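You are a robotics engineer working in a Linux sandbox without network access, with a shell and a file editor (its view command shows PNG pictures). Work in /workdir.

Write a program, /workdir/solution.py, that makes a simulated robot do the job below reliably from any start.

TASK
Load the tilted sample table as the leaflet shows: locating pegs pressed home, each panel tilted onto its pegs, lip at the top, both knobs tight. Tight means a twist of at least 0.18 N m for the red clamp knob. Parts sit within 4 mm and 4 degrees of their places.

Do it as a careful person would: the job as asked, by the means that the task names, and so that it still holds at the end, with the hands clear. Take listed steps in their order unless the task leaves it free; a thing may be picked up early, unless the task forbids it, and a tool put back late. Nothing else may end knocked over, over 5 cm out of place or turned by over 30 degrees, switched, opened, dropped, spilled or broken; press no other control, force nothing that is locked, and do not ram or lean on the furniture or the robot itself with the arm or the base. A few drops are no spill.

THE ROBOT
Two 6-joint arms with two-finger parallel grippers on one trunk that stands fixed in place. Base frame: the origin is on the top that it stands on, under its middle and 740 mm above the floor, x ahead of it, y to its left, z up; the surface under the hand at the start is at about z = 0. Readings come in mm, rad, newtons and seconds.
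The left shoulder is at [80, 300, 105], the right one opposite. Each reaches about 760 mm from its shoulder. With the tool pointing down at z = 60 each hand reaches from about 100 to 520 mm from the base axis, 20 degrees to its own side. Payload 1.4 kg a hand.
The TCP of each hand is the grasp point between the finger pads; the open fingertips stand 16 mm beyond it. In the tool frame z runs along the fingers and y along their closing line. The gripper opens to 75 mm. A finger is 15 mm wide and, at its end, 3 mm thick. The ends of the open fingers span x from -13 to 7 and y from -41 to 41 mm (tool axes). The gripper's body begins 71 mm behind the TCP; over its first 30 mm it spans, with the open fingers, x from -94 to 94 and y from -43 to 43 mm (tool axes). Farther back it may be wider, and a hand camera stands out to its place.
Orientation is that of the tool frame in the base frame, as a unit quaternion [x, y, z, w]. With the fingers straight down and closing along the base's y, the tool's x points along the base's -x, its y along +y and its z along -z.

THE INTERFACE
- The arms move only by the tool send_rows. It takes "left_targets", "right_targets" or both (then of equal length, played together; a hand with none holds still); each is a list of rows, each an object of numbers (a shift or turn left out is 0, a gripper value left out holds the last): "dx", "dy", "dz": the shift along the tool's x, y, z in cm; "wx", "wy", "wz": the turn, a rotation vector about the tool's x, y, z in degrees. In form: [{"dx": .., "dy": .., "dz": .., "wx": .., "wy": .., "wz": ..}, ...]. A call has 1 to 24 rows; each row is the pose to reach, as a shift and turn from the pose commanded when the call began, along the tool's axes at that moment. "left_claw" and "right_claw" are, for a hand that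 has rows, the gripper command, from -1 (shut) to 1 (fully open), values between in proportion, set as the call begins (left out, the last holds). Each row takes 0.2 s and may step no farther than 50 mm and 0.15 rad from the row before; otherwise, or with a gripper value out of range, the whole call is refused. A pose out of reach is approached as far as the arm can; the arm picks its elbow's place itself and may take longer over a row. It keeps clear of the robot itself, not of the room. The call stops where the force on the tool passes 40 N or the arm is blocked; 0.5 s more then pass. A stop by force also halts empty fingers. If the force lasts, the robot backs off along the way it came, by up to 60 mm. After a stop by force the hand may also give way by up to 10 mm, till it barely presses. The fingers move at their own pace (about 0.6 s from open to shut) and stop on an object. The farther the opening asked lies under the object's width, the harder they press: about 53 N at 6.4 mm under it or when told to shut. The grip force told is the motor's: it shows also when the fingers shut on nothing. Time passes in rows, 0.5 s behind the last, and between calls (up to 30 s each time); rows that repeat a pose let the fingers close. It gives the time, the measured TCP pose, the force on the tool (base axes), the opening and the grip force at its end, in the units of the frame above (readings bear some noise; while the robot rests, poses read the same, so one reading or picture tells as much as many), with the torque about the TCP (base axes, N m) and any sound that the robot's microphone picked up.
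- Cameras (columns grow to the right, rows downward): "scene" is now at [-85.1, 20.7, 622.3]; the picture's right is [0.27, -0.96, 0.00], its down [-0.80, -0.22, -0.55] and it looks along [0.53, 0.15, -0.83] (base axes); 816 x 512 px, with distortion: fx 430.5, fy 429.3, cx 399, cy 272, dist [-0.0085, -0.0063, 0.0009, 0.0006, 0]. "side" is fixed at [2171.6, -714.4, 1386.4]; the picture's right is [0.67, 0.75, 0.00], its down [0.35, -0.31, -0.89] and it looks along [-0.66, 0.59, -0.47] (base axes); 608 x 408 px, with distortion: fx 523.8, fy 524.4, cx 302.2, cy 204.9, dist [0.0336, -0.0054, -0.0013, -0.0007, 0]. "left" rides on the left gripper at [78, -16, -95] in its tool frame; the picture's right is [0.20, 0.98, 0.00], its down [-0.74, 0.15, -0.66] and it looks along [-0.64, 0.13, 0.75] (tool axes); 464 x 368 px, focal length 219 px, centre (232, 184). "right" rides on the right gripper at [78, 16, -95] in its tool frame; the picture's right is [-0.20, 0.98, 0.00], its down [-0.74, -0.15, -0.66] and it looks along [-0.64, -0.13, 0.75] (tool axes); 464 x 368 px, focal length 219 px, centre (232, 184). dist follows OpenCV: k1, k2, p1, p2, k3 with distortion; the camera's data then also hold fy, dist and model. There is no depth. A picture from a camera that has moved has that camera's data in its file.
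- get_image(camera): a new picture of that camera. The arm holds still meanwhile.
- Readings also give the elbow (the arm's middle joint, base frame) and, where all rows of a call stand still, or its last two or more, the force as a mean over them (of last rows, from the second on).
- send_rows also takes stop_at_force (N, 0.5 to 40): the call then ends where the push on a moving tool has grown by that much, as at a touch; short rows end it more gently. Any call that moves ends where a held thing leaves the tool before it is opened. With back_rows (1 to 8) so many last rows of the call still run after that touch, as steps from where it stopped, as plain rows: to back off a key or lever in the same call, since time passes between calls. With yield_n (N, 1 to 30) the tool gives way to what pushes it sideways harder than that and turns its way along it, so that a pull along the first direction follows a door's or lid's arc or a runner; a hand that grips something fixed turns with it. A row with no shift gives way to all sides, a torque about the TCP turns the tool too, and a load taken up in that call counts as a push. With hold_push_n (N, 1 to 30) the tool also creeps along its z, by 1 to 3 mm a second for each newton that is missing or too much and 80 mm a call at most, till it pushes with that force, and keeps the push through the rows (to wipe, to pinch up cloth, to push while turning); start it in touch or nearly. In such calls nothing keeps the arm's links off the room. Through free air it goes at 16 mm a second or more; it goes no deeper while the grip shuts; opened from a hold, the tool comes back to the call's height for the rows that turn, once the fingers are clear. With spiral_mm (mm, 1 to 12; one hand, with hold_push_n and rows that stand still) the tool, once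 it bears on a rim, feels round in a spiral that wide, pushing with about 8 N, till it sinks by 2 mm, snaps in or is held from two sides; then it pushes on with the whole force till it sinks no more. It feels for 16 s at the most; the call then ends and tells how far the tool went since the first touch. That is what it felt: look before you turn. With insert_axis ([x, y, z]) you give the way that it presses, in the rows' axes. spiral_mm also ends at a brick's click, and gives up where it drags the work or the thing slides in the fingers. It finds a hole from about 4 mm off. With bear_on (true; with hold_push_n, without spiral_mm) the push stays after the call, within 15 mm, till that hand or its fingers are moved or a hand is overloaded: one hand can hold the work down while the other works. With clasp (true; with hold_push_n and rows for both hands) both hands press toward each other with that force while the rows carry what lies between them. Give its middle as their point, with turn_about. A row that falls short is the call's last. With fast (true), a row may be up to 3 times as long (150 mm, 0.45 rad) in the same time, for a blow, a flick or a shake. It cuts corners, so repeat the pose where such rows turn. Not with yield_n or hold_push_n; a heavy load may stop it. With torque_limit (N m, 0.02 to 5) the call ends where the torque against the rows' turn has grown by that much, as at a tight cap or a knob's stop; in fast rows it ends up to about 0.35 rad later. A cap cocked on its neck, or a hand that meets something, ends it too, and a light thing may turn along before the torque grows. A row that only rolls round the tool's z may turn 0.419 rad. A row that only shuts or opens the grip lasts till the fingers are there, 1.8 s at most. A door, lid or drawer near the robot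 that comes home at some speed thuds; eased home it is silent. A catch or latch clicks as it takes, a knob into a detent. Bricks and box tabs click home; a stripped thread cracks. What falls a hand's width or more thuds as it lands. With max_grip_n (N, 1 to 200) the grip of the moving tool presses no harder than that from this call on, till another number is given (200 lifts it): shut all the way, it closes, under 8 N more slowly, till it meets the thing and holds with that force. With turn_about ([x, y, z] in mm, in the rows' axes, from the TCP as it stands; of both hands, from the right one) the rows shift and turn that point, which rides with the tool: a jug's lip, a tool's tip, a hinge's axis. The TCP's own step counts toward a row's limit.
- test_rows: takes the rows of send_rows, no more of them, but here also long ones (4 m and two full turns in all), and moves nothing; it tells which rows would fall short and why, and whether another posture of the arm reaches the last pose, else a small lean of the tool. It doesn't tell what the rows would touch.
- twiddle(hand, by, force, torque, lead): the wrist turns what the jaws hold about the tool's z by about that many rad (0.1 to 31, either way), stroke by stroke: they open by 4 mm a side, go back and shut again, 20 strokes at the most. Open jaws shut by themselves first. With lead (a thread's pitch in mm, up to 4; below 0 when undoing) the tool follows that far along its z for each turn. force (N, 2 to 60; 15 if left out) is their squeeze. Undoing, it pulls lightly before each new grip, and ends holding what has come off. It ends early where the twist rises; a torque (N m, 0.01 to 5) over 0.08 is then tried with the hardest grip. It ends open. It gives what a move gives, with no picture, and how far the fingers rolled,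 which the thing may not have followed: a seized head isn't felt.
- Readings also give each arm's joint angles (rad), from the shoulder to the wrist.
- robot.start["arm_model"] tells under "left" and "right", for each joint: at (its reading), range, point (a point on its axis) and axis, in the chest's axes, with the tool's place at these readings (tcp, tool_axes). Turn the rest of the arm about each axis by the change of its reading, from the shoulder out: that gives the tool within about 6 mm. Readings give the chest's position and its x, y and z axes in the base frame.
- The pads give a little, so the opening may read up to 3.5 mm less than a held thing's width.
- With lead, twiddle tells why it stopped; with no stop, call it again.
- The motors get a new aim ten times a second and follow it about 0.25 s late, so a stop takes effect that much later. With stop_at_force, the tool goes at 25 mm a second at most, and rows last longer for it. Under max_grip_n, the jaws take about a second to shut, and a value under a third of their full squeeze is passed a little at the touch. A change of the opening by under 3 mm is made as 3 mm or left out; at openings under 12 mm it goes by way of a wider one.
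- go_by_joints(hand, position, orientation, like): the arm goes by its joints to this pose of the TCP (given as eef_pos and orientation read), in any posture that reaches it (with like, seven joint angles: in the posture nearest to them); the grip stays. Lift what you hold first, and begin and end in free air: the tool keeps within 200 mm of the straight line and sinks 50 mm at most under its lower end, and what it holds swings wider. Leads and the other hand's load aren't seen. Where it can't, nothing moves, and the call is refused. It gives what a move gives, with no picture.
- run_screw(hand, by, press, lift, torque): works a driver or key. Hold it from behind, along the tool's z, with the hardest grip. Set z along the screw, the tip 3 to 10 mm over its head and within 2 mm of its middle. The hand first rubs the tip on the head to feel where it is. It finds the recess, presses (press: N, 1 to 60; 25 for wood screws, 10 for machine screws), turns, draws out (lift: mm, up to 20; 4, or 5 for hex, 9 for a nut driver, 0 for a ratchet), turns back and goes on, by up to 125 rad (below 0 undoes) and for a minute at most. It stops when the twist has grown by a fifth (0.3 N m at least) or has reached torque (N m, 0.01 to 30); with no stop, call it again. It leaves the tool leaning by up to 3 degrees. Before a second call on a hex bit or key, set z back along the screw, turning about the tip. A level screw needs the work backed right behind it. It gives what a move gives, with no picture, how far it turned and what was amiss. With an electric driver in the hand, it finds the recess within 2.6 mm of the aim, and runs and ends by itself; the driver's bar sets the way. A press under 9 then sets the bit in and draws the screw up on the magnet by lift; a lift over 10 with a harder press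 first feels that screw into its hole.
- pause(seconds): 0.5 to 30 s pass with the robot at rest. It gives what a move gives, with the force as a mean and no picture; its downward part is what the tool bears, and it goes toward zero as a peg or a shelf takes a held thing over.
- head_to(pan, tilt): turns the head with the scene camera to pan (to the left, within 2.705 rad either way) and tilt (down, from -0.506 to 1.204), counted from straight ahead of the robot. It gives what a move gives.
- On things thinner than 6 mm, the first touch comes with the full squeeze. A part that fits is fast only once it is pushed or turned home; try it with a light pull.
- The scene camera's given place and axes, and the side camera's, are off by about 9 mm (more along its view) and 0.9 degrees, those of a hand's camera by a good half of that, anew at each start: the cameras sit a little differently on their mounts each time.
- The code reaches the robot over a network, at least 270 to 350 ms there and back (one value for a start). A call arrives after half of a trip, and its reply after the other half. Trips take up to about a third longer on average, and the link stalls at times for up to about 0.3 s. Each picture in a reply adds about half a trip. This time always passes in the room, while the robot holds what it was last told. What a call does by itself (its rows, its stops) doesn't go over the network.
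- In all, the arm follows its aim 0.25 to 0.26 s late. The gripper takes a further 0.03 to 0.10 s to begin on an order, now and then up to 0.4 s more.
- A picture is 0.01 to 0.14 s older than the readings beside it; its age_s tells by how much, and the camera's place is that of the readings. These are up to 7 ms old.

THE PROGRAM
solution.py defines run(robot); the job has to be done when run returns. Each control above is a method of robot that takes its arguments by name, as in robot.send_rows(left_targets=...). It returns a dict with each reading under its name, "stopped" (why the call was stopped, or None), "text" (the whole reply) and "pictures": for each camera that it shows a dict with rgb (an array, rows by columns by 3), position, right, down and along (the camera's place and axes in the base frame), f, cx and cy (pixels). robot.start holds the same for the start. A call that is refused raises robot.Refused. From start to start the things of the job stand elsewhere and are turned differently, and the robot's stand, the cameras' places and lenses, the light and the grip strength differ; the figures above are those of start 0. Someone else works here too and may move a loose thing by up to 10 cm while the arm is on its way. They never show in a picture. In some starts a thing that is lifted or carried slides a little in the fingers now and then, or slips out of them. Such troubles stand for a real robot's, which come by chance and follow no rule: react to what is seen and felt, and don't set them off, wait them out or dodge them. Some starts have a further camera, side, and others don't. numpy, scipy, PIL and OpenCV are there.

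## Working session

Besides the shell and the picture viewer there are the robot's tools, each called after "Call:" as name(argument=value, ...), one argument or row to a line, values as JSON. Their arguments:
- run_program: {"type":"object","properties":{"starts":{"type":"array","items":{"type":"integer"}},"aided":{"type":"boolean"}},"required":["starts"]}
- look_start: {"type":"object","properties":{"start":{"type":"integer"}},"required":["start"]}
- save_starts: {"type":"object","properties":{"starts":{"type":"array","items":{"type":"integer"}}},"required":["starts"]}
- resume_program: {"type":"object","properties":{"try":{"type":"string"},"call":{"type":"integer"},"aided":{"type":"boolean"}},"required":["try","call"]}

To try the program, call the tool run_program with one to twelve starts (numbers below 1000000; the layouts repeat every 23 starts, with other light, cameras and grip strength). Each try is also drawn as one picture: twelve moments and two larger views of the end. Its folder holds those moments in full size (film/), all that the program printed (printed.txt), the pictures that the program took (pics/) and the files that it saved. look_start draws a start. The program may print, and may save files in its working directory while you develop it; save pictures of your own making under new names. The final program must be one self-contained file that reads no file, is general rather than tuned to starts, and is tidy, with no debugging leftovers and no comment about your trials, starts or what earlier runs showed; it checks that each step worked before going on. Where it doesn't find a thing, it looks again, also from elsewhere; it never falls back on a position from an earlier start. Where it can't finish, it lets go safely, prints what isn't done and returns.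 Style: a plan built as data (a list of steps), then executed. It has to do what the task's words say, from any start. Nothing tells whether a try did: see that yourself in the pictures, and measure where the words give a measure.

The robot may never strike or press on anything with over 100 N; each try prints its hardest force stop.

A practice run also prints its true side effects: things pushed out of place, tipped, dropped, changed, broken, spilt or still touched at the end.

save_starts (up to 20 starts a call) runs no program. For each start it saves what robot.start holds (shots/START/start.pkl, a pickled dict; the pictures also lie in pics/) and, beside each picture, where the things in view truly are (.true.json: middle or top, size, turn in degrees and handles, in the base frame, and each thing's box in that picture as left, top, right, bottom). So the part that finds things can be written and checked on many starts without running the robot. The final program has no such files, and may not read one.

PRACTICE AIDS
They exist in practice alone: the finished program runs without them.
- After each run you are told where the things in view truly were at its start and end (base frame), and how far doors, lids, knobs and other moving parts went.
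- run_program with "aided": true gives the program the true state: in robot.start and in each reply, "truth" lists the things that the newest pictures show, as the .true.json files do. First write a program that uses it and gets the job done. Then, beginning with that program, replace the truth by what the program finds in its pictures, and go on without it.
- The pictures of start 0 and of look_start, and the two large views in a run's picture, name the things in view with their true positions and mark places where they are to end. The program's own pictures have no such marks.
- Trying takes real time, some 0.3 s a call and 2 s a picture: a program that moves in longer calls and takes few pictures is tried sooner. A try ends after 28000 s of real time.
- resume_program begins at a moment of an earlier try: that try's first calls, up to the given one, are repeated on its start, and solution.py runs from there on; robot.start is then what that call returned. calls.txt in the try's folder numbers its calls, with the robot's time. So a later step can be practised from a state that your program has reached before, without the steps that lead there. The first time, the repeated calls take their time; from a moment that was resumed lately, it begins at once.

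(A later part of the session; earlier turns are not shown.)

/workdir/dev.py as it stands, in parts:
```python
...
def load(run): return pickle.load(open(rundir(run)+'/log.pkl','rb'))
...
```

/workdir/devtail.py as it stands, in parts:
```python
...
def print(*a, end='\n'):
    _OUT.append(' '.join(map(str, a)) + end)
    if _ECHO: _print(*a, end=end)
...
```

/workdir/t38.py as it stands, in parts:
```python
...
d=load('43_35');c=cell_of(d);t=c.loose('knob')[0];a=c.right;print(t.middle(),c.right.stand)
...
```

```bash
cd /workdir && cat src/f_hands.py
```

```text
# ---------------------------------------------------------------- taking and holding

SNUG = 8.0    # how much nearer than the rest of the arm the fingers may come to a thing
AROUND = np.arange(0, 360, 10) * DEG


def rate(arm, ways, cost=0.0, ignore=(), gap=7.0, thorough=False, **outfit):
    """The cost of each way, a row of tool poses: infinite where it is out of reach or not free."""
    joints = arm.solve(ways)
    room = arm.leeway(joints).min(-1)
    body = body_balls(arm.hand)
    height = (ways[..., Z, :3] @ body[:, :3].T + ways[..., Z, 3:] - body[:, 3]).min((1, 2))
    cost = np.where((room > 0.035) & (height > gap), cost + 0.08 / np.maximum(room, 0.035), np.inf)
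    cost = cost + 0.1 * np.nan_to_num(norm((joints[:, 0] - arm.joints()) * JOINT_COST, axis=-1))
    order, rated = np.argsort(cost)[:min(np.isfinite(cost).sum(), 900)], np.full(len(cost), np.inf)
    for start in range(0, len(order), 30):
        batch = order[start:start + 30]
        if cost[batch[0]] > rated.min() and not thorough:
            break
        gaps = arm.clearance(joints[batch].reshape(-1, 6), ignore, snug=SNUG, **outfit).reshape(len(batch), -1).min(-1)
        rated[batch] = np.where(gaps >= gap, cost[batch] + 0.015 * np.maximum(18 - gaps, 0) ** 2, np.inf)
    return rated


def cheapest(costs, trouble):
    if not len(costs) or np.isinf(np.min(costs)):
        raise Setback(trouble)
    return int(np.argmin(costs))


def shunned(arm, poses):
    """An extra cost for tool poses that are like those of earlier mishaps."""
    cost = 0
    for pose in arm.mishaps:
        apart = norm(place(poses - pose), axis=-1) / 30, norm(poses[:, :3, :3] - pose[:3, :3], axis=(1, 2)) / 0.7
        cost += 3 / (1 + norm(apart, axis=0) ** 4)
    return cost


def through(tools, *exits):
    """The ways that lead along the fingers into the tool poses, and out by the exits."""
    return np.stack([tools @ shift(z=-55), tools @ shift(z=-20), tools, *exits], 1)


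@dataclass
class Grasp:
    """Ways to take a thing, as tool poses in the thing's frame, and what each costs."""
    ways: np.ndarray
    cost: np.ndarray
    opening: float
    width: float
    square: np.ndarray = None    # the tool poses once the thing hangs in the fingers
    gap: float = 7.0

    def rate(self, arm, thing, *ignore):
        ways = thing.pose @ self.ways
        return rate(arm, ways, self.cost + shunned(arm, ways[:, 2]), [thing, *ignore], self.gap, opening=self.opening)

    def best(self, arm, thing):
        return cheapest(self.rate(arm, thing), f'the {arm.hand} hand cannot get at the {thing.kind}')

    def way(self, arm, thing):
        return thing.pose @ self.ways[self.best(arm, thing)]


def from_above(height, depth, leans, opening, width, wanted=0.0):
    """Grasps of a round thing from its top, the TCP short of a height on its axis by depth."""
    yaw, lean = grid(AROUND, np.array(leans) * DEG)
    tools = shift(z=height) @ pointing(yaw, lean) @ shift(z=-depth)
    return Grasp(through(tools, shift(z=35) @ tools), 3 * np.abs(lean - wanted * DEG), opening, width)


def from_the_side(heights, yaws, leans, slants, opening, width):
    """Grasps of a lying peg across its axis, at heights along that."""
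    height, yaw, lean, slant = grid(heights, *(np.array(angles) * DEG for angles in (yaws, leans, slants)))
    tools = turn(X, slant) @ pointing(yaw, lean) @ shift(z=-9)
    ways = shift(z=height)[:, None] @ turn(Y, -np.pi / 2) @ through(tools, shift(z=35) @ tools)
    return Grasp(ways, 2 * np.abs(lean) + 3 * np.abs(slant) + np.abs(height - np.mean(heights)) / 10, opening, width)


PEG_BY_HEAD = from_above(16, 9, [0], 40, 2 * HEAD_RADIUS)
PEG_TO_LAY = from_above(14, 8, range(-35, 36, 5), 40, 2 * HEAD_RADIUS, wanted=-35)
PEG_BY_SIDE = from_the_side([12], [0, 180], range(-30, 46, 15), range(-24, 25, 8), 32, 2 * HEAD_RADIUS)
PEG_IN_A_CORNER = replace(from_the_side([6, 12, 18], [0, 180], range(-40, 51, 10), range(-32, 33, 8), 27, 2 * HEAD_RADIUS), gap=2)
PEG_BY_PIN = from_the_side([-9.5], [180], [0], [0], 26, 2 * PIN_RADIUS)
KNOB_BY_CAP = from_above(KNOB - 9, 8, [0], 52, 2 * CAP_RADIUS + 1.5)
KNOB_TO_MOVE = from_above(KNOB - 8, 8, range(0, 51, 5), 52, 2 * CAP_RADIUS + 1.5)


def by_the_lip():
    """Grasps of a panel's lip. Where the fingers come askew, the panel swings square as it is lifted."""
    along, lean, flip, skew = grid([-32, -16, 0, 16, 32], np.arange(-30, 31, 15) * DEG, [0, np.pi], np.arange(0, 46, 5) * DEG)
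    low = 4.5 + 6 * np.abs(np.sin(lean)) + 7 * np.sin(skew)
    tips = shift(along, PANEL[Y] - SHEET / 2, low)
    back = pointing(flip, lean) @ shift(z=-FINGERTIP)
    askew = shift(0, (LIP - low) / 2 * np.sin(skew) * np.cos(skew), (LIP - low) / 2 * np.sin(skew) ** 2) @ turn(X, skew)
    tools, square, pivot = tips @ askew @ back, tips @ back, shift(0, REST_BOX[0][Y], -SHEET)
    swung = [shift(*(place(pivot @ turn(X, share * skew) @ inv(pivot) @ square) - place(tools)).T) @ tools for share in (0.5, 1)]
    cost = 6 * skew + 1.5 * np.abs(lean) + np.abs(along) / 40
    return Grasp(through(tools, *swung, shift(z=20) @ swung[1] @ shift(z=-25)), cost, 24, SHEET, square)


PANEL_BY_LIP = by_the_lip()


def close_in(arm, way, opening):
    """Go the last stretch of a way, which brings the open fingers around a thing."""
    arm.must(arm.line(way[1], opening))
    arm.settle(way[1], depth=0.3)
    arm.must(arm.line(way[2], pace=0.3))
    if arm.settle(way[2], depth=0.6) > 6:
        arm.line(way[0])
        raise Setback('the fingers were held up on their way in')


def seize(arm, thing, width):
    """Shut the fingers on a round thing, which they bring square and into their middle."""
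    opening = arm.width()
    if abs(arm.grip(0) - width + 1.2) > 3:
        arm.mishaps.append(arm.pose())
        arm.grip(opening)
        arm.line(arm.pose() @ shift(z=-45))
        raise Setback(f'the fingers missed the {thing.kind}')
    arm.cell.things.remove(thing)
    pose = inv(arm.pose()) @ thing.pose
    thing.pose = shift(pose[X, 3], 0, pose[Z, 3]) @ turn(Y, np.arctan2(pose[X, Z], pose[Z, Z]))
    arm.held, arm.held_width = thing, arm.width()


def approach(arm, thing, grasp):
    """Bring the open fingers around a loose thing, after a look from close by; gives the chosen way's number and poses."""
    park(arm.cell.other(arm))
    way = grasp.way(arm, thing)
    try:
        for _ in range(3):
            arm.go(way[0], FULL_OPENING)
            if thing not in look(arm):
                raise Setback(f'the {thing.kind} is not where it was seen')
            best = grasp.best(arm, thing)
            way = thing.pose @ grasp.ways[best]
            off = to_vector(inv(arm.pose()) @ way[0])
            if norm(off[:3]) < 12 and norm(off[3:]) < 0.3:
                close_in(arm, way, grasp.opening)
                return best, way
        raise Setback(f'the {thing.kind} does not keep still')
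    except Setback:
        arm.mishaps.append(way[2])
        raise


def take(arm, thing, grasp):
    _, way = approach(arm, thing, grasp)
    seize(arm, thing, grasp.width)
    arm.line(way[3])
    check_hold(arm)


def take_panel(arm, panel, grasp):
    """Pinch a panel's lip and lift that end till the panel hangs square in the fingers."""
    best, way = approach(arm, panel, grasp)
    print('lip', list(map(int, np.unravel_index(best, (5, 5, 2, 10)))), to_vector(inv(way[2]) @ arm.pose())[:3], end=' ')
    print('w', arm.grip(0, 15), end=' ')
    arm.cell.things.remove(panel)
    for pose in way[3:5] if norm(place(way[4] - way[2])) > 1 else []:
        arm.line(pose, pace=0.3)
        print(arm.width(), end=' ')
    panel.pose = inv(grasp.square[best])
    arm.held, arm.held_width = panel, arm.grip(0)
    arm.line(way[5])
    print(arm.held_width, arm.width())
    check_hold(arm)


def check_hold(arm, view=None):
    """Make sure that what was held is still there: by the fingers' width or, for a thin sheet, by sight."""
    if arm.width() < arm.held_width - 1.5 or arm.held.kind in PANELS and not refit_held(arm, view or View(arm)):
        kind, arm.held, arm.cell.lost_at = arm.held.kind, None, place(arm.pose())[:2]
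        raise Setback(f'the {kind} slipped from the {arm.hand} hand')


def let_go(arm, opening, back=45):
    """Open the fingers and draw them back; gives the thing, with its pose in the base frame."""
    thing, arm.held = arm.held, None
    thing.pose = arm.pose() @ thing.pose
    arm.grip(opening)
    arm.line(arm.pose() @ shift(z=-back))
    return thing


def resting_poses(thing):
    """Poses in which a held thing may be let go on the bench, those it then takes, and their cost."""
    if thing.kind == 'peg':
        tilts = [turn(Y, (90 - slope) * DEG) @ turn(Z, spin) for slope in (0, 10, 20, 30, 43) for spin in (0, np.pi)]
    else:
        tilts = [np.eye(4)] + [turn(axis, side * 13 * DEG) for axis in (X, Y) for side in (-1, 1)]
    tilts = shift(z=-carry(np.array(tilts), thing.extent())[..., Z].min(-1)) @ tilts
    x, y, yaw, k = grid(np.arange(130, 400, 35.0), np.arange(-420, 430, 35.0), AROUND[::3], range(len(tilts)))
    spots = shift(x, y) @ turn(Z, yaw)
    return spots @ tilts[k], spots @ tilts[0], 5 * norm(tilts[k, :3, Z] - tilts[0, :3, Z], axis=-1)


def put_down(arm, taker=None, grasp=None):
    """Lay a held thing on a free spot of the bench, one at which the taker has a grasp of it."""
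    cell, thing = arm.cell, arm.held
    park(cell.other(arm))
    poses, after, cost = resting_poses(thing)
    outline = carry(after, thing.extent())
    room = np.min([box_distance(obstacle, outline).min(-1) for _, obstacle in cell.obstacles()], 0)
    cost = np.where(room > 10, cost + 20 / np.clip(room, 10, 70) + 2 * (room < 25), np.inf)
    cost += norm(place(poses) - place(arm.pose()), axis=-1) / 400
    ways = shift(z=[45, 12, 0.5]) @ (poses @ inv(thing.pose))[:, None]
    if taker:
        handy = grasp.ways[np.argsort(grasp.cost, kind='stable')[:min(36, np.isfinite(grasp.cost).sum()):6]]
        ease = np.max([taker.leeway(taker.solve(after[:, None] @ way)).min(-1) for way in handy], 0)
        cost = np.where(ease > 0.15, cost + 0.1 / np.maximum(ease, 0.15), np.inf)
    cost = rate(arm, ways, cost, gap=5, thorough=bool(taker), opening=arm.width() + 14)
    if taker:
        cost = np.min([rate(taker, after[:, None] @ way, cost, [arm], 8, opening=grasp.opening + 16, bare=True)
                       for way in handy], 0)
    way = ways[cheapest(cost, f'no free spot for the {thing.kind}')]
    arm.go(way[0])
    check_hold(arm)
    arm.line(way[1])
    arm.line(way[2], pace=0.3)
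    cell.things.append(thing)
    let_go(arm, arm.width() + 16, 50)
    if thing.kind == 'peg':
        thing.pose = lying(thing.middle() * [1, 1, 0] + [0, 0, HEAD_RADIUS], np.arctan2(*thing.pose[1::-1, Z]))
    thing.seen_from = np.inf
    arm.grip(FULL_OPENING)
    look(arm)
    print('put', thing.kind, thing.middle().round())


SLIPS = [shift(x, 0, z + 9) @ turn(Y, angle * DEG) @ shift(z=-9)
         for x, z, angle in itertools.product((0, -5, 5), (0, 4, 8), (0, -7, 7, -14, 14, -23, 23, -33, 33, -45, 45))]


def refit_held(arm, view):
    """Measure anew how a thing sits in the fingers; tells whether it shows there."""
    tool, thing, image = view.tool(), arm.held, view.rgb
    if thing.kind in PANELS:
        edges, doubt = panel_edges, [8, 4, 4, 0.04, 0.08, 0.02]
    else:
        edges, doubt = head_edges, [1.7, 0.6, 1.7, 1e-3, 0.03, 1e-3]
    if thing.kind == 'knob':
        edges, image = contour(CAP_BODY, -1), 2 * (image[..., 0] - image[..., 1])

    def fit_from(slip):
        return view.fit(edges, tool @ slip @ thing.pose, doubt, (7, 5, 3, 2, 2), image)

    def merit(fit):
        return fit.support * fit.share

    fit = fit_from(np.eye(4))
    if fit.share < 0.8:
        slid = max(map(fit_from, SLIPS), key=merit)
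        print('SLIP?', round(merit(slid) / max(merit(fit), 0.1), 2), end=' ')
        fit = slid if merit(slid) > (1.15 if thing.kind in PANELS else 1.5) * merit(fit) else fit
    print('held', fit.agreeing, round(fit.share, 2), (to_vector(inv(tool @ thing.pose) @ fit.pose) * [1, 1, 1, 57, 57, 57]).round(1), end=' ')
    if fit.share > 0.5:
        thing.pose = inv(tool) @ fit.pose
    view.hide(thing, tool)
    return fit.share > 0.5


PEG_FROM_HAND = Grasp(through(shift(z=16) @ pointing(np.array([0.5, -0.5]) * np.pi, 0) @ shift(z=-9)), np.zeros(2),
                      44, 2 * HEAD_RADIUS)


def hold_out(giver):
    """Hold a peg where the other hand can get at its head."""
    peg, taker = giver.held, giver.cell.other(giver)
    x, y, z, yaw, pitch, roll = grid([150, 200, 250], [-60, 0, 60], [60, 100, 140], AROUND[::2],
                                     np.arange(0, 91, 15) * DEG, AROUND[::2])
    tools = shift(x, y, z) @ pointing(yaw, pitch, roll)
    tools = tools[giver.leeway(giver.solve(tools)) > 0.25]
    for _ in range(3):
        planned = peg.pose
        cost = np.min([rate(taker, tools[:, None] @ planned @ way, tools[:, Z, 3] / 100 + shunned(giver, tools), [giver], 20, True)
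                       for way in PEG_FROM_HAND.ways], 0)
        giver.go(tools[cheapest(rate(giver, tools[:, None], cost, gap=25), 'no room to hand the peg over')])
        check_hold(giver)
        refit_held(giver, View(giver))
        if norm(peg.pose[:3, Z] - planned[:3, Z]) < 0.2:
            return


def hand_over(giver):
    """Pass a peg, held by its pin, to the other hand, which takes it by the head."""
    cell, peg, grasp = giver.cell, giver.held, PEG_FROM_HAND
    taker = cell.other(giver)
    hold_out(giver)
    in_hand, giver.held = peg.pose, None
    peg.pose = giver.pose() @ in_hand
    cell.things.append(peg)
    try:
        taker.go(grasp.way(taker, peg)[0], FULL_OPENING)
        fit = View(taker).fit(head_edges, peg.pose, [3, 3, 3, 1e-3, 1e-3, 1e-3], (8, 6, 4, 3, 2))
        print('handover', fit.agreeing, round(fit.share, 2), to_vector(inv(peg.pose) @ fit.pose)[:3])
        if fit.share < 0.6:
            raise Setback('the peg does not show in the other hand')
        peg.pose = fit.pose
        close_in(taker, grasp.way(taker, peg), grasp.opening)
        seize(taker, peg, grasp.width)
    except Setback:
        cell.things.remove(peg)
        giver.mishaps.append(giver.pose())
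        peg.pose, giver.held = in_hand, peg
        raise
    giver.grip(40)
    taker.line(taker.pose() @ shift(z=-45))
    check_hold(taker)
```

```bash
cd /workdir && cat src/g_jobs.py src/h_plan.py; cat build.py exp/full.py devtail.py
```

```text
# ---------------------------------------------------------------- the steps of the job

def table_from(view):
    """The table's pose as a close view shows it, with the pegs that are in it as further marks."""
    cell = view.arm.cell
    pegs = [thing for thing in cell.loaded.values() if thing.kind == 'peg']
    for thing in cell.loaded.values():
        if thing not in pegs:
            view.hide(thing, cell.table())

    def edges(eye):
        bare = table_edges(eye)
        for peg in pegs:
            bare = bare.only(norm(bare.points - place(peg.pose), axis=-1) > HEAD_RADIUS)
        return Edges.join([bare] + [contour(carry(peg.pose, HEAD_BODY), 0, 16)(eye) for peg in pegs])

    fits = [view.fit(edges, cell.table(), [3, 3, 3, 0.01, 0.01, 0.01], reaches) for reaches in ((5, 3, 2, 2), (12, 9, 6, 4, 3, 2, 2))]
    fit = max(fits, key=lambda fit: fit.support)
    print('table', fit.agreeing, round(fit.share, 2), to_vector(inv(cell.table()) @ fit.pose)[:3].round(1), end=' ')
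    return fit.pose if fit.agreeing >= 12 and fit.share > 0.6 else cell.table()


def seatings(table, seat, in_hand, rolls=AROUND):
    """The ways that bring a held round thing down the table's normal to its seat."""
    return (table @ seat @ turn(Z, rolls))[:, None] @ shift(z=[50, 18, 0]) @ inv(in_hand)


def aim_at(arm, seat, rolls=AROUND):
    """Bring a held round thing before its seat and look at both; gives the pose that it is to have."""
    cell, thing = arm.cell, arm.held
    park(cell.other(arm))
    ways = seatings(cell.table(), seat, thing.pose, rolls)
    best = cheapest(rate(arm, ways, 0, ['table'], opening=arm.width() + 24), f'no way to the seat of the {thing.kind}')
    arm.go(ways[best, 0])
    check_hold(arm)
    view = View(arm)
    refit_held(arm, view)
    return table_from(view) @ seat @ turn(Z, rolls[best])


def over_home(arm, home):
    """Where a held thing is, seen from its home."""
    return carry(inv(home), place(arm.pose() @ arm.held.pose))


def bear_down(arm, home, forces, turned=np.eye(4)):
    """Push a held thing toward its home with one force after the other, keeping it square or turned as told."""
    in_hand, (x, y, z) = arm.held.pose, over_home(arm, home)
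    square = arm.solve(home @ shift(x, y, z) @ turned @ inv(in_hand))
    square -= arm.misreading(square, arm.heading)
    return arm.send(square + arm.strain(np.outer(forces, -home[:3, Z]), place(in_hand)), learn=0)


TAPS = np.vstack([np.zeros((4, 3)), circle(1.5, count=5), circle(2.8, count=7)])[:, :2]


def taps(arm, home, entry):
    """Set a held thing down again and again around its seat; gives the height at which it comes to bear."""
    drift = np.zeros(2)
    for k, offset in enumerate(TAPS):
        over, under = (home @ shift(*offset - drift, entry + z) @ inv(arm.held.pose) for z in (10, -8))
        arm.line(over, learn=0)
        arm.line(under, pace=0.13, learn=0)
        drift += 0.3 * (over_home(arm, home)[:2] - offset)
        print(f'{k}:', *over_home(arm, home).round(1), end=' ')
        bear_down(arm, home, [6, 9, 9])
        check_hold(arm)
        print('>', over_home(arm, home)[Z].round(1), end='; ')
        yield over_home(arm, home)[Z]


ROCKING = turn(Z, AROUND[::4]) @ turn(X, 0.045) @ turn(Z, -AROUND[::4])
PRESSES = [([12, 18, 18, 18], np.eye(4)), ([19, 25, 25, 25], np.eye(4)), ([26, 32, 32, 32], np.eye(4)),
           ([26] * len(ROCKING), ROCKING), ([26, 32, 32, 32], np.eye(4))]


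def press_home(arm, home, snaps):
    """Push ever harder on a peg in its hole, and rock it where it jams; tells whether it snapped home."""
    for forces, turned in PRESSES:
        bear_down(arm, home, forces, turned)
        print(forces[-1], over_home(arm, home).round(1), arm.cell.snaps, end=' ')
        if arm.cell.snaps > snaps or norm(over_home(arm, home)[:2]) > 7:
            break
    bear_down(arm, home, [forces[-1] / 2, 0, 0])
    print(arm.hand, over_home(arm, home).round(1))
    return arm.cell.snaps > snaps


def press_peg(arm, name, seat):
    for _ in range(2):
        home, snaps = aim_at(arm, seat), arm.cell.snaps
        if any(height < PIN - 5.5 for height in taps(arm, home, PIN)) and press_home(arm, home, snaps):
            let_go(arm, 44)
            arm.cell.loaded[name] = Thing('peg', seat)
            return
        arm.line(home @ shift(z=45) @ inv(arm.held.pose), learn=0)
    raise Setback(f'{name} did not go home')


def easiest(options):
    """Of several (arm, thing, grasp), the one that is simplest to carry out, or None."""
    costs = [grasp.rate(arm, thing, arm.cell.other(arm)).min() for arm, thing, grasp in options]
    return options[int(np.argmin(costs))] if np.isfinite(costs).any() else None


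STEADY_REACH = 560.0    # beyond this an arm sets a pin down too unsteadily


def holder(cell):
    return next((arm for arm in cell.arms if arm.held), None)


def fetch_peg(cell, able):
    """Get a peg, by its head, into one of the hands that can set it."""
    for _ in range(3):
        pegs = fetchable(cell, 'peg')
        standing, flat = ([peg for peg in pegs if peg.upright() == upright] for upright in (True, False))
        if option := easiest([(arm, peg, PEG_BY_HEAD) for arm in able for peg in standing]):
            return take(*option)
        if option := easiest([(cell.other(arm), peg, PEG_BY_PIN) for arm in able for peg in flat]):
            take(*option)
            return hand_over(option[0])
        option = (easiest([(arm, peg, PEG_BY_SIDE) for arm in cell.arms for peg in flat])
                  or easiest([(arm, peg, PEG_TO_LAY) for arm in cell.arms for peg in standing])
                  or easiest([(arm, peg, PEG_IN_A_CORNER) for arm in cell.arms for peg in flat]))
        if not option:
            break
        take(*option)
        put_down(option[0], option[0] if cell.other(option[0]) in able else cell.other(option[0]), PEG_BY_PIN)
    raise Setback('no peg can be taken')


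def set_peg(cell, hole):
    """Fetch a locating peg and press it home in a hole, counted from the left."""
    seat = shift(HOLES[hole - 1])
    ways = seatings(cell.table(), seat, inv(PEG_BY_HEAD.ways[0, 2]))
    fetch_peg(cell, [arm for arm in cell.arms if np.isfinite(rate(arm, ways, 0, ['table', cell.other(arm)]).min())
                     and norm((place(cell.table() @ seat) - foot(arm.hand))[:2]) < STEADY_REACH])
    press_peg(holder(cell), f'peg {hole}', seat)


LOWER_EDGE = shift(0, -PANEL[Y], -SHEET)


def raised(up, out, tilt):
    """A panel's pose, seen from its home, with the lower edge up the slope and out from the plate."""
    return LOWER_EDGE @ shift(0, up, out) @ turn(X, np.asarray(tilt) * DEG) @ inv(LOWER_EDGE)


LAYING = raised([26, 16, 14, -7, -6], [42, 12, -3, -3, -2], [12, 12, 12, 12, -1.5])


def panel_seat(kind):
    return shift(SLOT_PITCH * (PANELS.index(kind) - 1), HEAD_RADIUS + PANEL[Y], SHEET)


def off_home(home, pose):
    """How a panel's lower edge lies off its home: a shift in mm and a turn in degrees."""
    return to_vector(inv(home @ LOWER_EDGE) @ pose @ LOWER_EDGE) / [1, 1, 1, DEG, DEG, DEG]


def tilt_in(arm, seat):
    """Stand a held panel on its pegs and tilt it onto the plate; tells whether it lies in its slot."""
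    panel, view = arm.held, View(arm)
    check_hold(arm, view)
    if arm.clearance(arm.solve(arm.cell.table() @ seat @ inv(panel.pose)), snug=SNUG, bare=True).min() < -2:
        raise Setback(f'the {panel.kind} panel has shifted too far in the fingers')
    way = table_from(view) @ seat @ LAYING @ inv(panel.pose)
    for goal, within in zip(way, (3, 1.5)):
        arm.line(goal, pace=0.3)
        arm.settle(goal, within, depth=0.3, about=panel.pose @ LOWER_EDGE, lever=60)
        print(off_home(arm.cell.table() @ seat, arm.pose() @ panel.pose).round(1), end=' ')
    for goal in way[2:]:
        arm.line(goal, pace=0.2, learn=0)
    view = View(arm)
    shows = refit_held(arm, view)
    off = off_home(table_from(view) @ seat, view.tool() @ panel.pose)
    print('flat', off.round(1))
    return shows and np.all(np.abs(off) < [4.5, 4, 4, 3, 3, 3])


def stays_put(arm, seat):
    """Let a panel go in its slot and look at it; where it lies amiss, lift it out again."""
    in_hand, panel = arm.held.pose, let_go(arm, 32, 50)
    arm.grip(FULL_OPENING)
    view = View(arm)
    fit = fit_panel(view, panel.pose, view.free, [4, 4, 4, 0.04, 0.04, 0.04])
    view.hide(Thing(panel.kind, fit.pose), np.eye(4))
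    home = table_from(view) @ seat
    print('final', fit.agreeing, round(fit.share, 2), off_home(home, fit.pose).round(1))
    if fit.share < 0.6 or np.all(np.abs(off_home(home, fit.pose)) < [3.8, 3.5, 3.5, 2.5, 2.5, 2.5]):
        return True
    close_in(arm, through(fit.pose[None] @ inv(in_hand))[0], PANEL_BY_LIP.opening)
    panel.pose, arm.held, arm.held_width = in_hand, panel, arm.grip(0)
    return False


def lay_panel(arm):
    cell, panel = arm.cell, arm.held
    seat = panel_seat(panel.kind)
    park(cell.other(arm))
    arm.go(cell.table() @ seat @ LAYING[0] @ inv(panel.pose))
    for _ in range(4):
        if tilt_in(arm, seat) and stays_put(arm, seat):
            cell.loaded[panel.kind] = Thing(panel.kind, seat)
            return
        for pose in LAYING[1::-1]:
            arm.line(cell.table() @ seat @ pose @ inv(panel.pose), pace=0.3, learn=0)
    raise Setback(f'the {panel.kind} panel does not go into its slot')


def load_panel(cell, kind):
    """Fetch a panel by its lip and tilt it onto its pegs, by way of the bench where no one arm can do both."""
    ways = (cell.table() @ panel_seat(kind) @ np.array([*LAYING[:2], np.eye(4)]))[None] @ PANEL_BY_LIP.square[:, None]
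    grasps = {arm: replace(PANEL_BY_LIP, cost=rate(arm, ways, PANEL_BY_LIP.cost, [cell.other(arm)], 5, True, opening=24))
              for arm in cell.arms}
    for _ in range(3):
        panel = fetchable(cell, kind)[0]
        if option := easiest([(arm, panel, grasp) for arm, grasp in grasps.items()]):
            take_panel(*option)
            return lay_panel(option[0])
        option = easiest([(arm, panel, PANEL_BY_LIP) for arm in cell.arms])
        if not option:
            break
        taker = min(cell.arms, key=lambda arm: np.mean(np.minimum(grasps[arm].cost, 10)))
        take_panel(*option)
        put_down(option[0], taker, grasps[taker])
    raise Setback(f'the {kind} panel cannot be taken')


KNOB_IN_HAND = inv(KNOB_BY_CAP.ways[0, 2])
THREAD, PITCH = 7.5, 1.2         # how far a knob runs down its stud, and how far in one turn
TIGHT = 0.3                      # the twist to be felt, in N m, with a margin over the 0.18 asked for
ROLL_STIFFNESS = 8.5             # of the whole arm, in N m per rad
BRISKLY = {'pace': 2.2, 'fast': True}


def knob_seat(stud):
    """Where a knob sits when its thread has just caught."""
    return shift(*STUDS[stud - 1], SHEET + THREAD)


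def stroke(arm, stud):
    """The rolls about a stud, in clockwise order, through which an arm can turn a knob in one go."""
    cell = arm.cell
    ways = seatings(cell.table(), knob_seat(stud), KNOB_IN_HAND)
    wrist = SIDE[arm.hand] * np.nan_to_num(arm.solve(ways[:, 2])[:, 5], nan=np.pi)
    costs = rate(arm, ways, 0, ['table', f'knob {stud}', cell.other(arm)], thorough=True, opening=56)
    order = np.argsort(wrist)
    runs = [list(run) for free, run in itertools.groupby(order, lambda k: costs[k] < 1.5 and abs(wrist[k]) < 1.3) if free]
    return np.unwrap(AROUND[max(runs, key=len, default=[])])


def catches(arm, home):
    """Give a knob that bears on its stud a part of a turn; tells whether the thread then holds it against a light pull."""
    bear_down(arm, home, np.full(9, 7), turn(Z, np.maximum(-0.08 * np.arange(1, 10), -0.64)))
    low = over_home(arm, home)
    arm.line(home @ shift(*low + [0, 0, 13]) @ turn(Z, -0.64) @ inv(arm.held.pose), pace=0.3, learn=0)
    print('rise', (over_home(arm, home) - low)[Z].round(1), end='; ')
    check_hold(arm)
    return over_home(arm, home)[Z] - low[Z] < 7


def thread_on(arm, stud):
    rolls = stroke(arm, stud)
    for _ in range(2):
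        home = aim_at(arm, knob_seat(stud), rolls[len(rolls) // 2 - 3:][:2])
        if any(catches(arm, home) for _ in taps(arm, home, 0)):
            arm.line(home @ turn(Z, -0.64) @ inv(arm.held.pose), pace=0.3, learn=0)
            let_go(arm, 50)
            arm.cell.loaded[f'knob {stud}'] = Thing('knob', knob_seat(stud))
            return
        arm.line(home @ shift(z=45) @ inv(arm.held.pose), learn=0)
    raise Setback('the knob does not catch on its stud')


def start_knob(cell, stud):
    """Fetch a knob and start it on a stud, counted from the left."""
    spans = {arm: len(stroke(arm, stud)) for arm in cell.arms}
    able = [arm for arm in cell.arms if spans[arm] >= max(7, max(spans.values()) - 3)]
    for _ in range(3):
        knobs = fetchable(cell, 'knob')
        if option := easiest([(arm, knob, KNOB_BY_CAP) for arm in able for knob in knobs]):
            take(*option)
            return thread_on(option[0], stud)
        option = easiest([(arm, knob, KNOB_TO_MOVE) for arm in cell.arms for knob in knobs])
        if not option or not able:
            break
        take(*option)
        put_down(option[0], option[0] if option[0] in able else able[0], KNOB_BY_CAP)
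    raise Setback('no knob can be taken')


def twist(arm, goal):
    """The twist that the fingers bear at the end of a stroke, from the motors' torque and from how far the tool trails."""
    pose = arm.pose()
    told = -np.dot(arm.read('moment'), pose[:3, Z]) - 0.08
    trailed = ROLL_STIFFNESS * (to_vector(inv(pose) @ goal)[5] - 0.007)
    print(f'({told:.2f} {trailed:.2f})' if told + trailed > 0.15 else '.', end=' ')
    return (told + 2 * trailed) / 3


def turn_knob(arm, poses, squeeze):
    """One stroke through tool poses; gives the twist at its end, or None where it was cut short."""
    arm.settle(poses[0], 2.5)
    if abs(arm.grip(0, squeeze) - KNOB_BY_CAP.width) > 3.5:
        raise Setback('the fingers missed the knob')
    reply = arm.follow(arm.solve(poses[1:]), learn=0, **(BRISKLY if len(poses) > 4 else {'pace': 0.5}))
    felt = None if reply['stopped'] else twist(arm, poses[-1])
    arm.grip(44)
    return felt


def tighten_knob(cell, stud):
    """Run a knob down stroke by stroke. The squeeze is so light that the fingers slip on it once it is tight."""
    knob = cell.loaded[f'knob {stud}']
    arm = max(cell.arms, key=lambda arm: len(stroke(arm, stud)) - norm(place(arm.pose() - cell.table() @ knob.pose)) / 60)
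    rolls = stroke(arm, stud)
    at = len(rolls) // 2
    park(cell.other(arm))
    arm.go(seatings(cell.table(), knob.pose, KNOB_IN_HAND, rolls)[at, 0], FULL_OPENING)
    table = table_from(View(arm))
    close_in(arm, seatings(table, knob.pose, KNOB_IN_HAND, rolls)[at], 44)
    squeeze, resists = 25, False
    for _ in range(60):
        poses = seatings(table, knob.pose, KNOB_IN_HAND, rolls)[:, 2]
        first, last = (len(rolls) // 2 - 2, len(rolls) // 2 + 1) if resists else (0, len(rolls) - 1)
        at = np.argmin(norm(poses[:, :3, X] - arm.pose()[:3, X], axis=-1))
        arm.must(arm.follow(arm.solve(poses[np.linspace(at, first, abs(at - first) + 1).astype(int)]), **BRISKLY))
        felt = turn_knob(arm, poses[first:last + 1], squeeze)
        if resists and felt is not None and felt > TIGHT:
            print('tight', squeeze, knob.pose[Z, 3].round(1))
            return arm.line(arm.pose() @ shift(z=-50))
        squeeze += 8 * (resists and felt is not None and felt > 0.12)
        resists = felt is None or felt > 0.12
        knob.pose[Z, 3] = max(knob.pose[Z, 3] - PITCH * (rolls[first] - rolls[last]) / (2 * np.pi), SHEET)
    raise Setback('the knob does not get tight')


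# ---------------------------------------------------------------- the plan

@dataclass
class Step:
    title: str
    action: object
    arguments: tuple = ()


PLAN = [
    Step('study the table with the left hand', study_table, ('left',)),
    Step('survey the left of the bench', survey, ('left',)),
    Step('study the table with the right hand', study_table, ('right',)),
    Step('survey the right of the bench', survey, ('right',)),
    Step('find all parts', take_stock),
    *[Step(f'press peg {hole} home', set_peg, (hole,)) for hole in (6, 5, 4, 3, 2, 1)],
    *[Step(f'tilt the {kind} panel onto its pegs', load_panel, (kind,)) for kind in PANELS],
    Step('start the left knob', start_knob, (1,)),
    Step('tighten the left knob', tighten_knob, (1,)),
    Step('start the right knob', start_knob, (2,)),
    Step('tighten the right knob', tighten_knob, (2,)),
]
TRIES = 8


def back_off(arm):
    """Draw an arm back from whatever it is close to."""
    if not arm.held and arm.width() < 44:
        arm.grip(44)
    if arm.clearance(arm.joints()).min() < 15:
        ways = np.array([arm.pose() @ shift(z=-40), shift(z=40) @ arm.pose()])
        joints = arm.solve(ways)
        gaps = np.where(arm.leeway(joints) > 0, arm.clearance(np.nan_to_num(joints)), -np.inf)
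        arm.line(ways[np.argmax(gaps + [10, 0])], pace=0.3)


def free_hands(cell):
    """Get both arms clear and lay down what they hold."""
    for action in (back_off, lambda arm: arm.held and put_down(arm)):
        for arm in cell.arms:
            try:
                action(arm)
            except (Setback, cell.robot.Refused) as trouble:
                print(f'While freeing the {arm.hand} hand: {trouble}.')


def carry_out(cell, step):
    """Do a step, starting it afresh after a setback; tells whether it got done."""
    for _ in range(TRIES):
        try:
            step.action(cell, *step.arguments)
            return True
        except (Setback, cell.robot.Refused) as trouble:
            print(f'Setback in "{step.title}": {trouble}.')
            free_hands(cell)
            if holder(cell):
                break
    return False


def withdraw(cell):
    for arm in cell.arms:
        park(arm)


def run(robot):
    cell = Cell(robot)
    undone = list(itertools.dropwhile(lambda step: carry_out(cell, step), PLAN))
    carry_out(cell, Step('withdraw the arms', withdraw))
    print('Not done: ' + '; '.join(step.title for step in undone) + '.' if undone else 'The table is loaded.')
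"""build.py final | build.py EXPERIMENT.py [RUN CALL]"""
import sys,glob,pickle
src=''.join(open(f).read() for f in sorted(glob.glob('/workdir/src/*.py')))
if sys.argv[1]=='final':
    open('/workdir/solution.py','w').write(src.rstrip()+'\n')
else:
    res='None'
    if len(sys.argv)>2:
        d=pickle.load(open((glob.glob(f'/workdir/runs/{sys.argv[2]}/log.pkl') or glob.glob(f'/workdir/runs/{sys.argv[2]}*/log.pkl'))[0],'rb'));n=int(sys.argv[3])
        res=repr((n,d['ck'][n][1] if n in d['ck'] else d['end']))
    open('/workdir/solution.py','w').write(src+open('/workdir/devtail.py').read()+'\n'+open(sys.argv[1]).read()+f'\n_RESUME = {res}\n')
def experiment(cell):
    first = getattr(cell, 'step', 0)
    if not hasattr(cell, 'lost_at'): cell.lost_at = (300, 0); first = 14
    for k, step in list(enumerate(PLAN))[first:]:
        cell.step = k; mark(cell, step.title)
        if k == 5: print(cell.table_place, cell.leaflet_front, [(t.kind[:3], t.middle().round().tolist()) for t in cell.things])
        if not carry_out(cell, step):
            print('NOT DONE', step.title); break
    else: print('ALL DONE', cell.reading['time'])
    carry_out(cell, Step('withdraw', withdraw))
    print('setbacks:', [l[11:].strip()[:70] for l in _OUT if l.startswith(('Setback', 'While'))], 'NOT DONE' if any('NOT DONE' in l for l in _OUT) else 'DONE')

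# ================= development harness (not part of the final program)
import pickle as _pk, traceback as _tb, time as _time
np.set_printoptions(suppress=True, precision=2, linewidth=200)
class _Rec:
    def __init__(s, robot, n=0):
        s.r = robot; s.start = robot.start; s.log = [('start', {}, robot.start)]; s.Refused = robot.Refused; s.n = n; s.truth = {}
    def __getattr__(s, name):
        f = getattr(s.r, name)
        def g(**kw):
            try: r = f(**kw)
            except s.Refused as e: print('REFUSED', s.n, e); raise
            s.n += 1; s.log.append((name, kw, r)); return r
        return g
_VIEWS = []
_vinit = View.__init__
def _vi(self, arm, *a, **k):
    _vinit(self, arm, *a, **k); self.call = arm.cell.robot.n; _VIEWS.append(self)
View.__init__ = _vi
def _freeze(cell):
    r = cell.robot; cell.robot = None
    rd = cell.reading; cell.reading = {k: v for k, v in rd.items() if k != 'pictures'}
    try: return _dumps(cell)
    finally: cell.robot = r; cell.reading = rd
def _pack(o, memo):
    if id(o) in memo: return ('ref', memo[id(o)])
    if type(o).__name__ in globals() and globals()[type(o).__name__] is type(o) and type(o).__module__ == Cell.__module__:
        memo[id(o)] = len(memo)
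        return ('obj', type(o).__name__, {k: _pack(v, memo) for k, v in o.__dict__.items()})
    if isinstance(o, (list, tuple)): return (type(o).__name__, [_pack(v, memo) for v in o])
    if isinstance(o, dict): return ('dict', {k: _pack(v, memo) for k, v in o.items()})
    return ('val', o)
def _unpack(p, memo):
    if p[0] == 'ref': return memo[p[1]]
    if p[0] == 'obj':
        o = object.__new__(globals()[p[1]]); memo.append(o)
        for k, v in p[2].items(): o.__dict__[k] = _unpack(v, memo)
        return o
    if p[0] == 'list': return [_unpack(v, memo) for v in p[1]]
    if p[0] == 'tuple': return tuple(_unpack(v, memo) for v in p[1])
    if p[0] == 'dict': return {k: _unpack(v, memo) for k, v in p[1].items()}
    return p[1]
def _dumps(o): return _pk.dumps(_pack(o, {}))
def _loads(b): return _unpack(_pk.loads(b), [])
_CK = {}; _T0 = _time.time()
def mark(cell, tag):
    _CK[cell.robot.n] = (tag, _freeze(cell)); print(f'--- {tag} call {cell.robot.n} t {cell.reading["time"]} real {_time.time() - _T0:.0f}')
def _finish(rec, cell):
    views = [dict(call=v.call, hand=v.arm.hand, read=v.read, heading=v.heading, opening=v.opening) for v in _VIEWS]
    _pk.dump(dict(log=rec.log, ck=_CK, views=views, end=_freeze(cell) if cell else None, first=rec.n - len(rec.log) + 1), open('log.pkl', 'wb'))
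_OUT = []
_print = print
def print(*a, end='\n'):
    _OUT.append(' '.join(map(str, a)) + end)
    if _ECHO: _print(*a, end=end)
_ECHO = True
def run(robot):
    global _ECHO
    _ECHO = False
    t0 = _time.process_time(); cell = None
    rec = _Rec(robot, _RESUME[0] if _RESUME else 0)
    try:
        if _RESUME:
            cell = _loads(_RESUME[1]); cell.robot = rec
        else:
            cell = Cell(rec)
        experiment(cell)
    except Exception:
        print(_tb.format_exc()[-1500:])
    _finish(rec, cell)
    open('out.txt', 'w').write(''.join(_OUT))
    _print(''.join(_OUT[-1:])[-_TAIL:])
    _print('calls', rec.n, 'pictures', len(_VIEWS), 'cpu', round(_time.process_time() - t0, 1))
_TAIL = 400
```

View /workdir/start0/pics/000_scene.png

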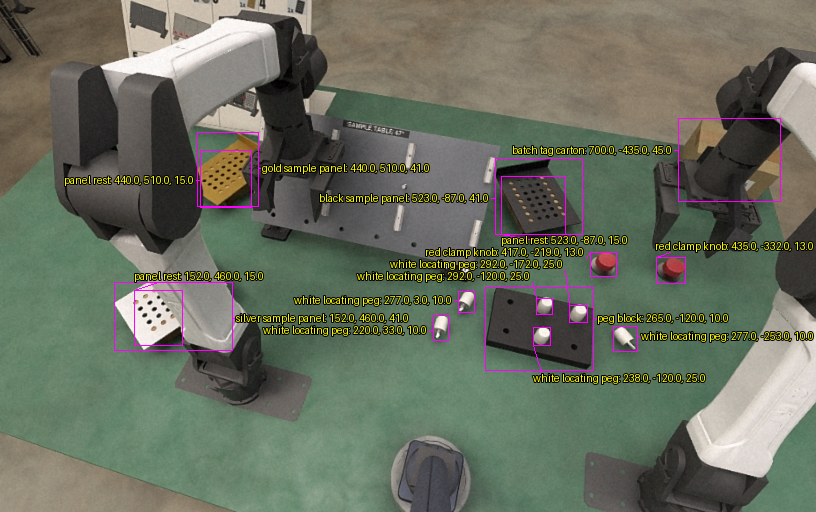

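```bash
cd /workdir && cat ed.py dev.py replay.py tools.py summ.py t38.py t35.py; python3 -c "
import pickle;d=pickle.load(open('layouts.pkl','rb'));print(type(d),len(d));k=list(d)[0] if isinstance(d,dict) else 0;print(d[k])" | cut -c1-1500
```

```text
def sub(f,a,b,n=1):
    s=open(f).read();assert s.count(a)>=1,(f,a);open(f,'w').write(s.replace(a,b) if n==0 else s.replace(a,b,n))
def cut(f,start,end,new):
    s=open(f).read();i=s.index(start);j=len(s) if end is None else s.index(end,i+1);open(f,'w').write(s[:i]+new+s[j:])
A,B,C,DT,D,E,F,G,H=['/workdir/src/'+n+'.py' for n in 'a_geometry b_robot c_camera d_table d_things e_cell f_hands g_jobs h_plan'.split()]
"""offline access to the program's names and to logged runs"""
import glob,pickle,sys,os
from tools import *
exec(compile(''.join(open(f).read() for f in sorted(glob.glob('/workdir/src/*.py')))+open('/workdir/devtail.py').read(),'prog','exec'))
class Fake:
    Refused=RuntimeError
    def __init__(s,start): s.start=start;s.n=0;s.next=None
    def get_image(s,camera): return s.next
def rundir(run):
    a=str(run).split('_');return glob.glob(f'/workdir/runs/{int(a[0]):03d}_start'+(a[1] if len(a)>1 else '*'))[0]
def load(run): return pickle.load(open(rundir(run)+'/log.pkl','rb'))
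def cell_of(d,call=None):
    c=_loads(d['end'] if call is None else d['ck'][call][1]);c.robot=Fake(None)
    c.snaps=getattr(c,'snaps',0)
    for a in c.arms:
        if not hasattr(a,'seen_tcp'): a.seen_tcp=None
        if not hasattr(a,'stand'): a.stand=np.zeros(6)
    return c
def entry(d,call): return d['log'][call-d['first']]
def reading_at(d,call):
    while 'time' not in entry(d,call)[2]: call-=1
    return entry(d,call)[2]
def view_of(d,cell,v):
    if isinstance(v,int): v=[w for w in d['views'] if w['call']==v][0]
    arm=getattr(cell,v['hand']);arm.heading=v['heading'];cell.reading=reading_at(d,v['call'])
    cell.robot.next=entry(d,v['call'])[2];cell.robot.n=v['call'];w=View(arm);_VIEWS.clear();w.raw=cell.robot.next['pictures'][v['hand']]['rgb'];w.truth=cell.robot.next.get('truth');return w
def dots(view,pts,s=2,col=(255,0,0),im=None,mask=False):
    if im is None:
        im=view.raw.copy()
        if mask: im[view.free==0]//=2
        im=up(im,s)
    pts=np.asarray(pts,float).reshape(-1,3);seen=carry(inv(view.camera()),pts)
    for p in (view.flatten(seen[seen[:,2]>10])+.5)*s-.5:
        if abs(p).max()<5000: cv2.circle(im,(int(round(p[0])),int(round(p[1]))),0 if s<2 else 1,col,-1)
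    return im
def recal(d,n=17):
    """the logged study of the table, done again with the present code"""
    c=cell_of(d)
    vs=[view_of(d,c,v) for v in d['views'][:n]]
    fits=[v.fit(table_edges,c.table(),[30]*3+[.1]*3,(5,3,2,2)) for v in vs]
    S_=[(v.arm,Sighting.of(v,f)) for v,f in zip(vs,fits) if f.share>.7 and f.agreeing>=70]
    for a in c.arms: a.sightings=[s for b,s in S_ if b is a]
    c.misfits=calibrate(c);return c
def truth_pose(t):
    M=shift(*t['centre'])@turn(2,t['yaw']*DEG)
    return M
def true_table(c): return shift(332+50*round((c.table_place[0]-332)/50),50*round(c.table_place[1]/50),63.5)@turn(Z,-np.pi/2)@turn(X,47*DEG)
"""replay(run, upto): the run's own program on its logged replies, stopping before call upto+1; gives (namespace, cell, traceback frames)"""
import pickle,glob,sys,numpy as np
class Halt(BaseException): pass
def replay(run,upto,start=None,source=None):
    a=str(run).split('_');folder=glob.glob(f'/workdir/runs/{int(a[0]):03d}_start'+(a[1] if len(a)>1 else '*'))[0]
    d=pickle.load(open(folder+'/log.pkl','rb'));ns={'__name__':'prog'}
    import types;m=types.ModuleType('prog');sys.modules['prog']=m;ns=m.__dict__
    exec(compile(source or open(folder+'/solution.py').read(),'prog','exec'),ns)
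    ck=max(k for k in d['ck'] if k<=upto) if start is None else start
    class R:
        class Refused(Exception): pass
        n=ck
        def __getattr__(s,name):
            def g(**kw):
                if s.n>=upto: s.last=(name,kw);raise Halt()
                s.n+=1;e=d['log'][s.n-d['first']];assert e[0]==name,(s.n,e[0],name);return e[2]
            return g
    cell=ns['_loads'](d['ck'][ck][1]);cell.robot=R();ns['_ECHO']=False
    try: ns['experiment'](cell)
    except Halt:
        tb=sys.exc_info()[2];fr=[]
        while tb: fr.append(tb.tb_frame);tb=tb.tb_next
        return ns,cell,{f.f_code.co_name:f.f_locals for f in fr}
import pickle,numpy as np,cv2,json
np.set_printoptions(suppress=True,precision=3,linewidth=200)
def S(i): return pickle.load(open(f'/workdir/shots/{i}/start.pkl','rb'))
def save(name,rgb): cv2.imwrite(f'/workdir/v/{name}.png',rgb[...,::-1])
def montage(ims,cols,labels=None):
    h=max(i.shape[0] for i in ims);w=max(i.shape[1] for i in ims)
    rows=(len(ims)+cols-1)//cols
    M=np.zeros((rows*h,cols*w,3),np.uint8)
    for k,im in enumerate(ims):
        im=np.ascontiguousarray(im).copy()
        if im.ndim==2: im=np.dstack([im]*3)
        if labels is not None: cv2.putText(im,str(labels[k]),(4,16),0,0.5,(255,255,0),1)
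        M[k//cols*h:k//cols*h+im.shape[0],k%cols*w:k%cols*w+im.shape[1]]=im
    return M
def up(im,s): return cv2.resize(im,None,fx=s,fy=s,interpolation=cv2.INTER_CUBIC)
def scatter(x,y,xr,yr,col=None,size=(460,330),title=''):
    im=np.full((size[1],size[0],3),255,np.uint8)
    fx=lambda v:int((v-xr[0])/(xr[1]-xr[0])*size[0]);fy=lambda v:int((yr[1]-v)/(yr[1]-yr[0])*size[1])
    def ticks(r):
        st=10**np.floor(np.log10((r[1]-r[0])/3));st*=[1,2,5][int(np.searchsorted([9,18],(r[1]-r[0])/st))];return np.arange(np.ceil(r[0]/st)*st,r[1],st)
    for t in ticks(xr): cv2.line(im,(fx(t),0),(fx(t),size[1]),(215,)*3 if abs(t)>1e-9 else (120,)*3);cv2.putText(im,f'{t:g}',(fx(t),size[1]-3),0,.35,(0,0,0))
    for t in ticks(yr): cv2.line(im,(0,fy(t)),(size[0],fy(t)),(215,)*3 if abs(t)>1e-9 else (120,)*3);cv2.putText(im,f'{t:g}',(2,fy(t)),0,.35,(0,0,0))
    C=[(220,0,0),(0,150,0),(0,0,255),(200,120,0),(150,0,150),(0,0,0)]
    for i in range(len(x)): cv2.circle(im,(fx(x[i]),fy(y[i])),2,C[int(col[i])%6 if col is not None else 0],-1)
    cv2.putText(im,title,(40,14),0,.5,(0,0,0));cv2.rectangle(im,(0,0),(size[0]-1,size[1]-1),(0,0,0));return im
"""summ.py RUN: one line a start"""
import glob,sys,re
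for f in sorted(glob.glob(f'/workdir/runs/{int(sys.argv[1]):03d}_*/out.txt'),key=lambda f:int(re.findall(r'start(\d+)',f)[0])):
    s=open(f).read();parts=re.split(r'--- ',s)[1:];o=[]
    for p in parts:
        h=p.split('\n')[0]
        if 'peg' in h[:10]: o.append('p%d'%len(re.findall(r'\d+: ',p))+'h'*p.count('handover')+'r'*p.count('put '))
        elif 'tilt' in h: o.append('P%d'%p.count('flat')+'r'*p.count('put '))
        elif 'start the' in h: o.append('k%d'%p.count('rise')+'r'*p.count('put '))
        elif 'tighten' in h: o.append('t'+(re.findall(r'tight (\d+)',p) or ['?'])[0])
    print(f.split('/')[3],' '.join(o),'| slip?',s.count('SLIP?'),'|',re.findall(r'real (\d+)',s)[-1],re.findall(r'ALL DONE \d+|NOT DONE.*',s))
    for l in re.findall(r'(?:Setback in|While|REFUSED|Traceback|\w*Error).*',s): print('     ',l[:170])
from dev import *
L=pickle.load(open('layouts.pkl','rb'))
for k in (L if isinstance(L,dict) else range(len(L))):
    ts=L[k];ts=ts if isinstance(ts,list) else list(ts.values())
    kn=[t['centre'][:2] for t in ts if 'knob' in t['name']];ca=[(t['centre'][:2],t['yaw']) for t in ts if 'carton' in t['name']]
    pg=[t['centre'][:2] for t in ts if 'peg' in t['name'] and 'block' not in t['name']]
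    print(k,[(int(x),int(y),int(np.hypot(x-60,y+300))) for x,y in kn],ca,'peg max',int(max(np.hypot(x-60,y+300) for x,y in pg)))
d=load('43_35');c=cell_of(d);t=c.loose('knob')[0];a=c.right;print(t.middle(),c.right.stand)
for g in (KNOB_TO_MOVE,from_above(KNOB-5,11,range(30,61,3),52,31)):
    ways=t.pose@g.ways;j=a.solve(ways);lee=a.leeway(j).min(-1);ok=lee>-.3
    gaps=a.clearance(j[ok].reshape(-1,6),[t],snug=8,opening=g.opening).reshape(ok.sum(),-1).min(-1)
    print([(round(float(x),2),round(float(y),1),int(round(z/3/DEG))) for x,y,z in sorted(zip(lee[ok],gaps,g.cost[ok]),key=lambda p:-p[0])[:16]])
from dev import *
run=sys.argv[1];d=load(run);a,b=int(sys.argv[2]),int(sys.argv[3]);k0=max(k for k in d['ck'] if k<=a);c=cell_of(d,k0)
print([(t.kind,t.middle().round().tolist(),round(np.degrees(np.arctan2(t.pose[1,2],t.pose[0,2])))) for t in c.things if t.kind in('peg','block','knob')])
ims=[];lab=[]
for v in d['views']:
    if a<=v['call']<=b:
        w=view_of(d,c,v);found=find_things(w,uncovered(w));im=w.raw.copy()
        for t in found:
            if t.kind=='peg': im=dots(w,carry(t.pose,np.vstack([HEAD_BODY[::2],PIN_BODY])),1,im=im)
            else: im=dots(w,t.body(),1,im=im,col=(0,255,255))
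        ims.append(im[:280]);lab.append(f"{v['call']}{v['hand'][0]}")
        print(v['call'],[(t.kind[:2],t.middle().round().astype(int).tolist()) for t in found if t.kind in ('peg','knob')])
save('a',montage(ims[:20],4,lab))
<class 'dict'> 23
[('batch tag carton', [700.0, -435.0, 45.0], -101.0, 0.0), ('black sample panel', [523.0, -87.0, 41.0], -61.0, 0.0), ('gold sample panel', [440.0, 510.0, 41.0], -112.0, 0.0), ('peg block', [265.0, -120.0, 10.0], -90.0, 0.0), ('red clamp knob', [417.0, -219.0, 13.0], -47.0, 0.0), ('red clamp knob', [435.0, -332.0, 13.0], -76.0, 0.0), ('silver sample panel', [152.0, 460.0, 41.0], -122.0, 0.0), ('white locating peg', [220.0, 33.0, 10.0], -3.0, 90.0), ('white locating peg', [238.0, -120.0, 25.0], -90.0, 0.0), ('white locating peg', [277.0, -253.0, 10.0], 42.0, 90.0), ('white locating peg', [277.0, 3.0, 10.0], -16.0, 90.0), ('white locating peg', [292.0, -172.0, 25.0], -90.0, 0.0), ('white locating peg', [292.0, -120.0, 25.0], -90.0, 0.0)]
```

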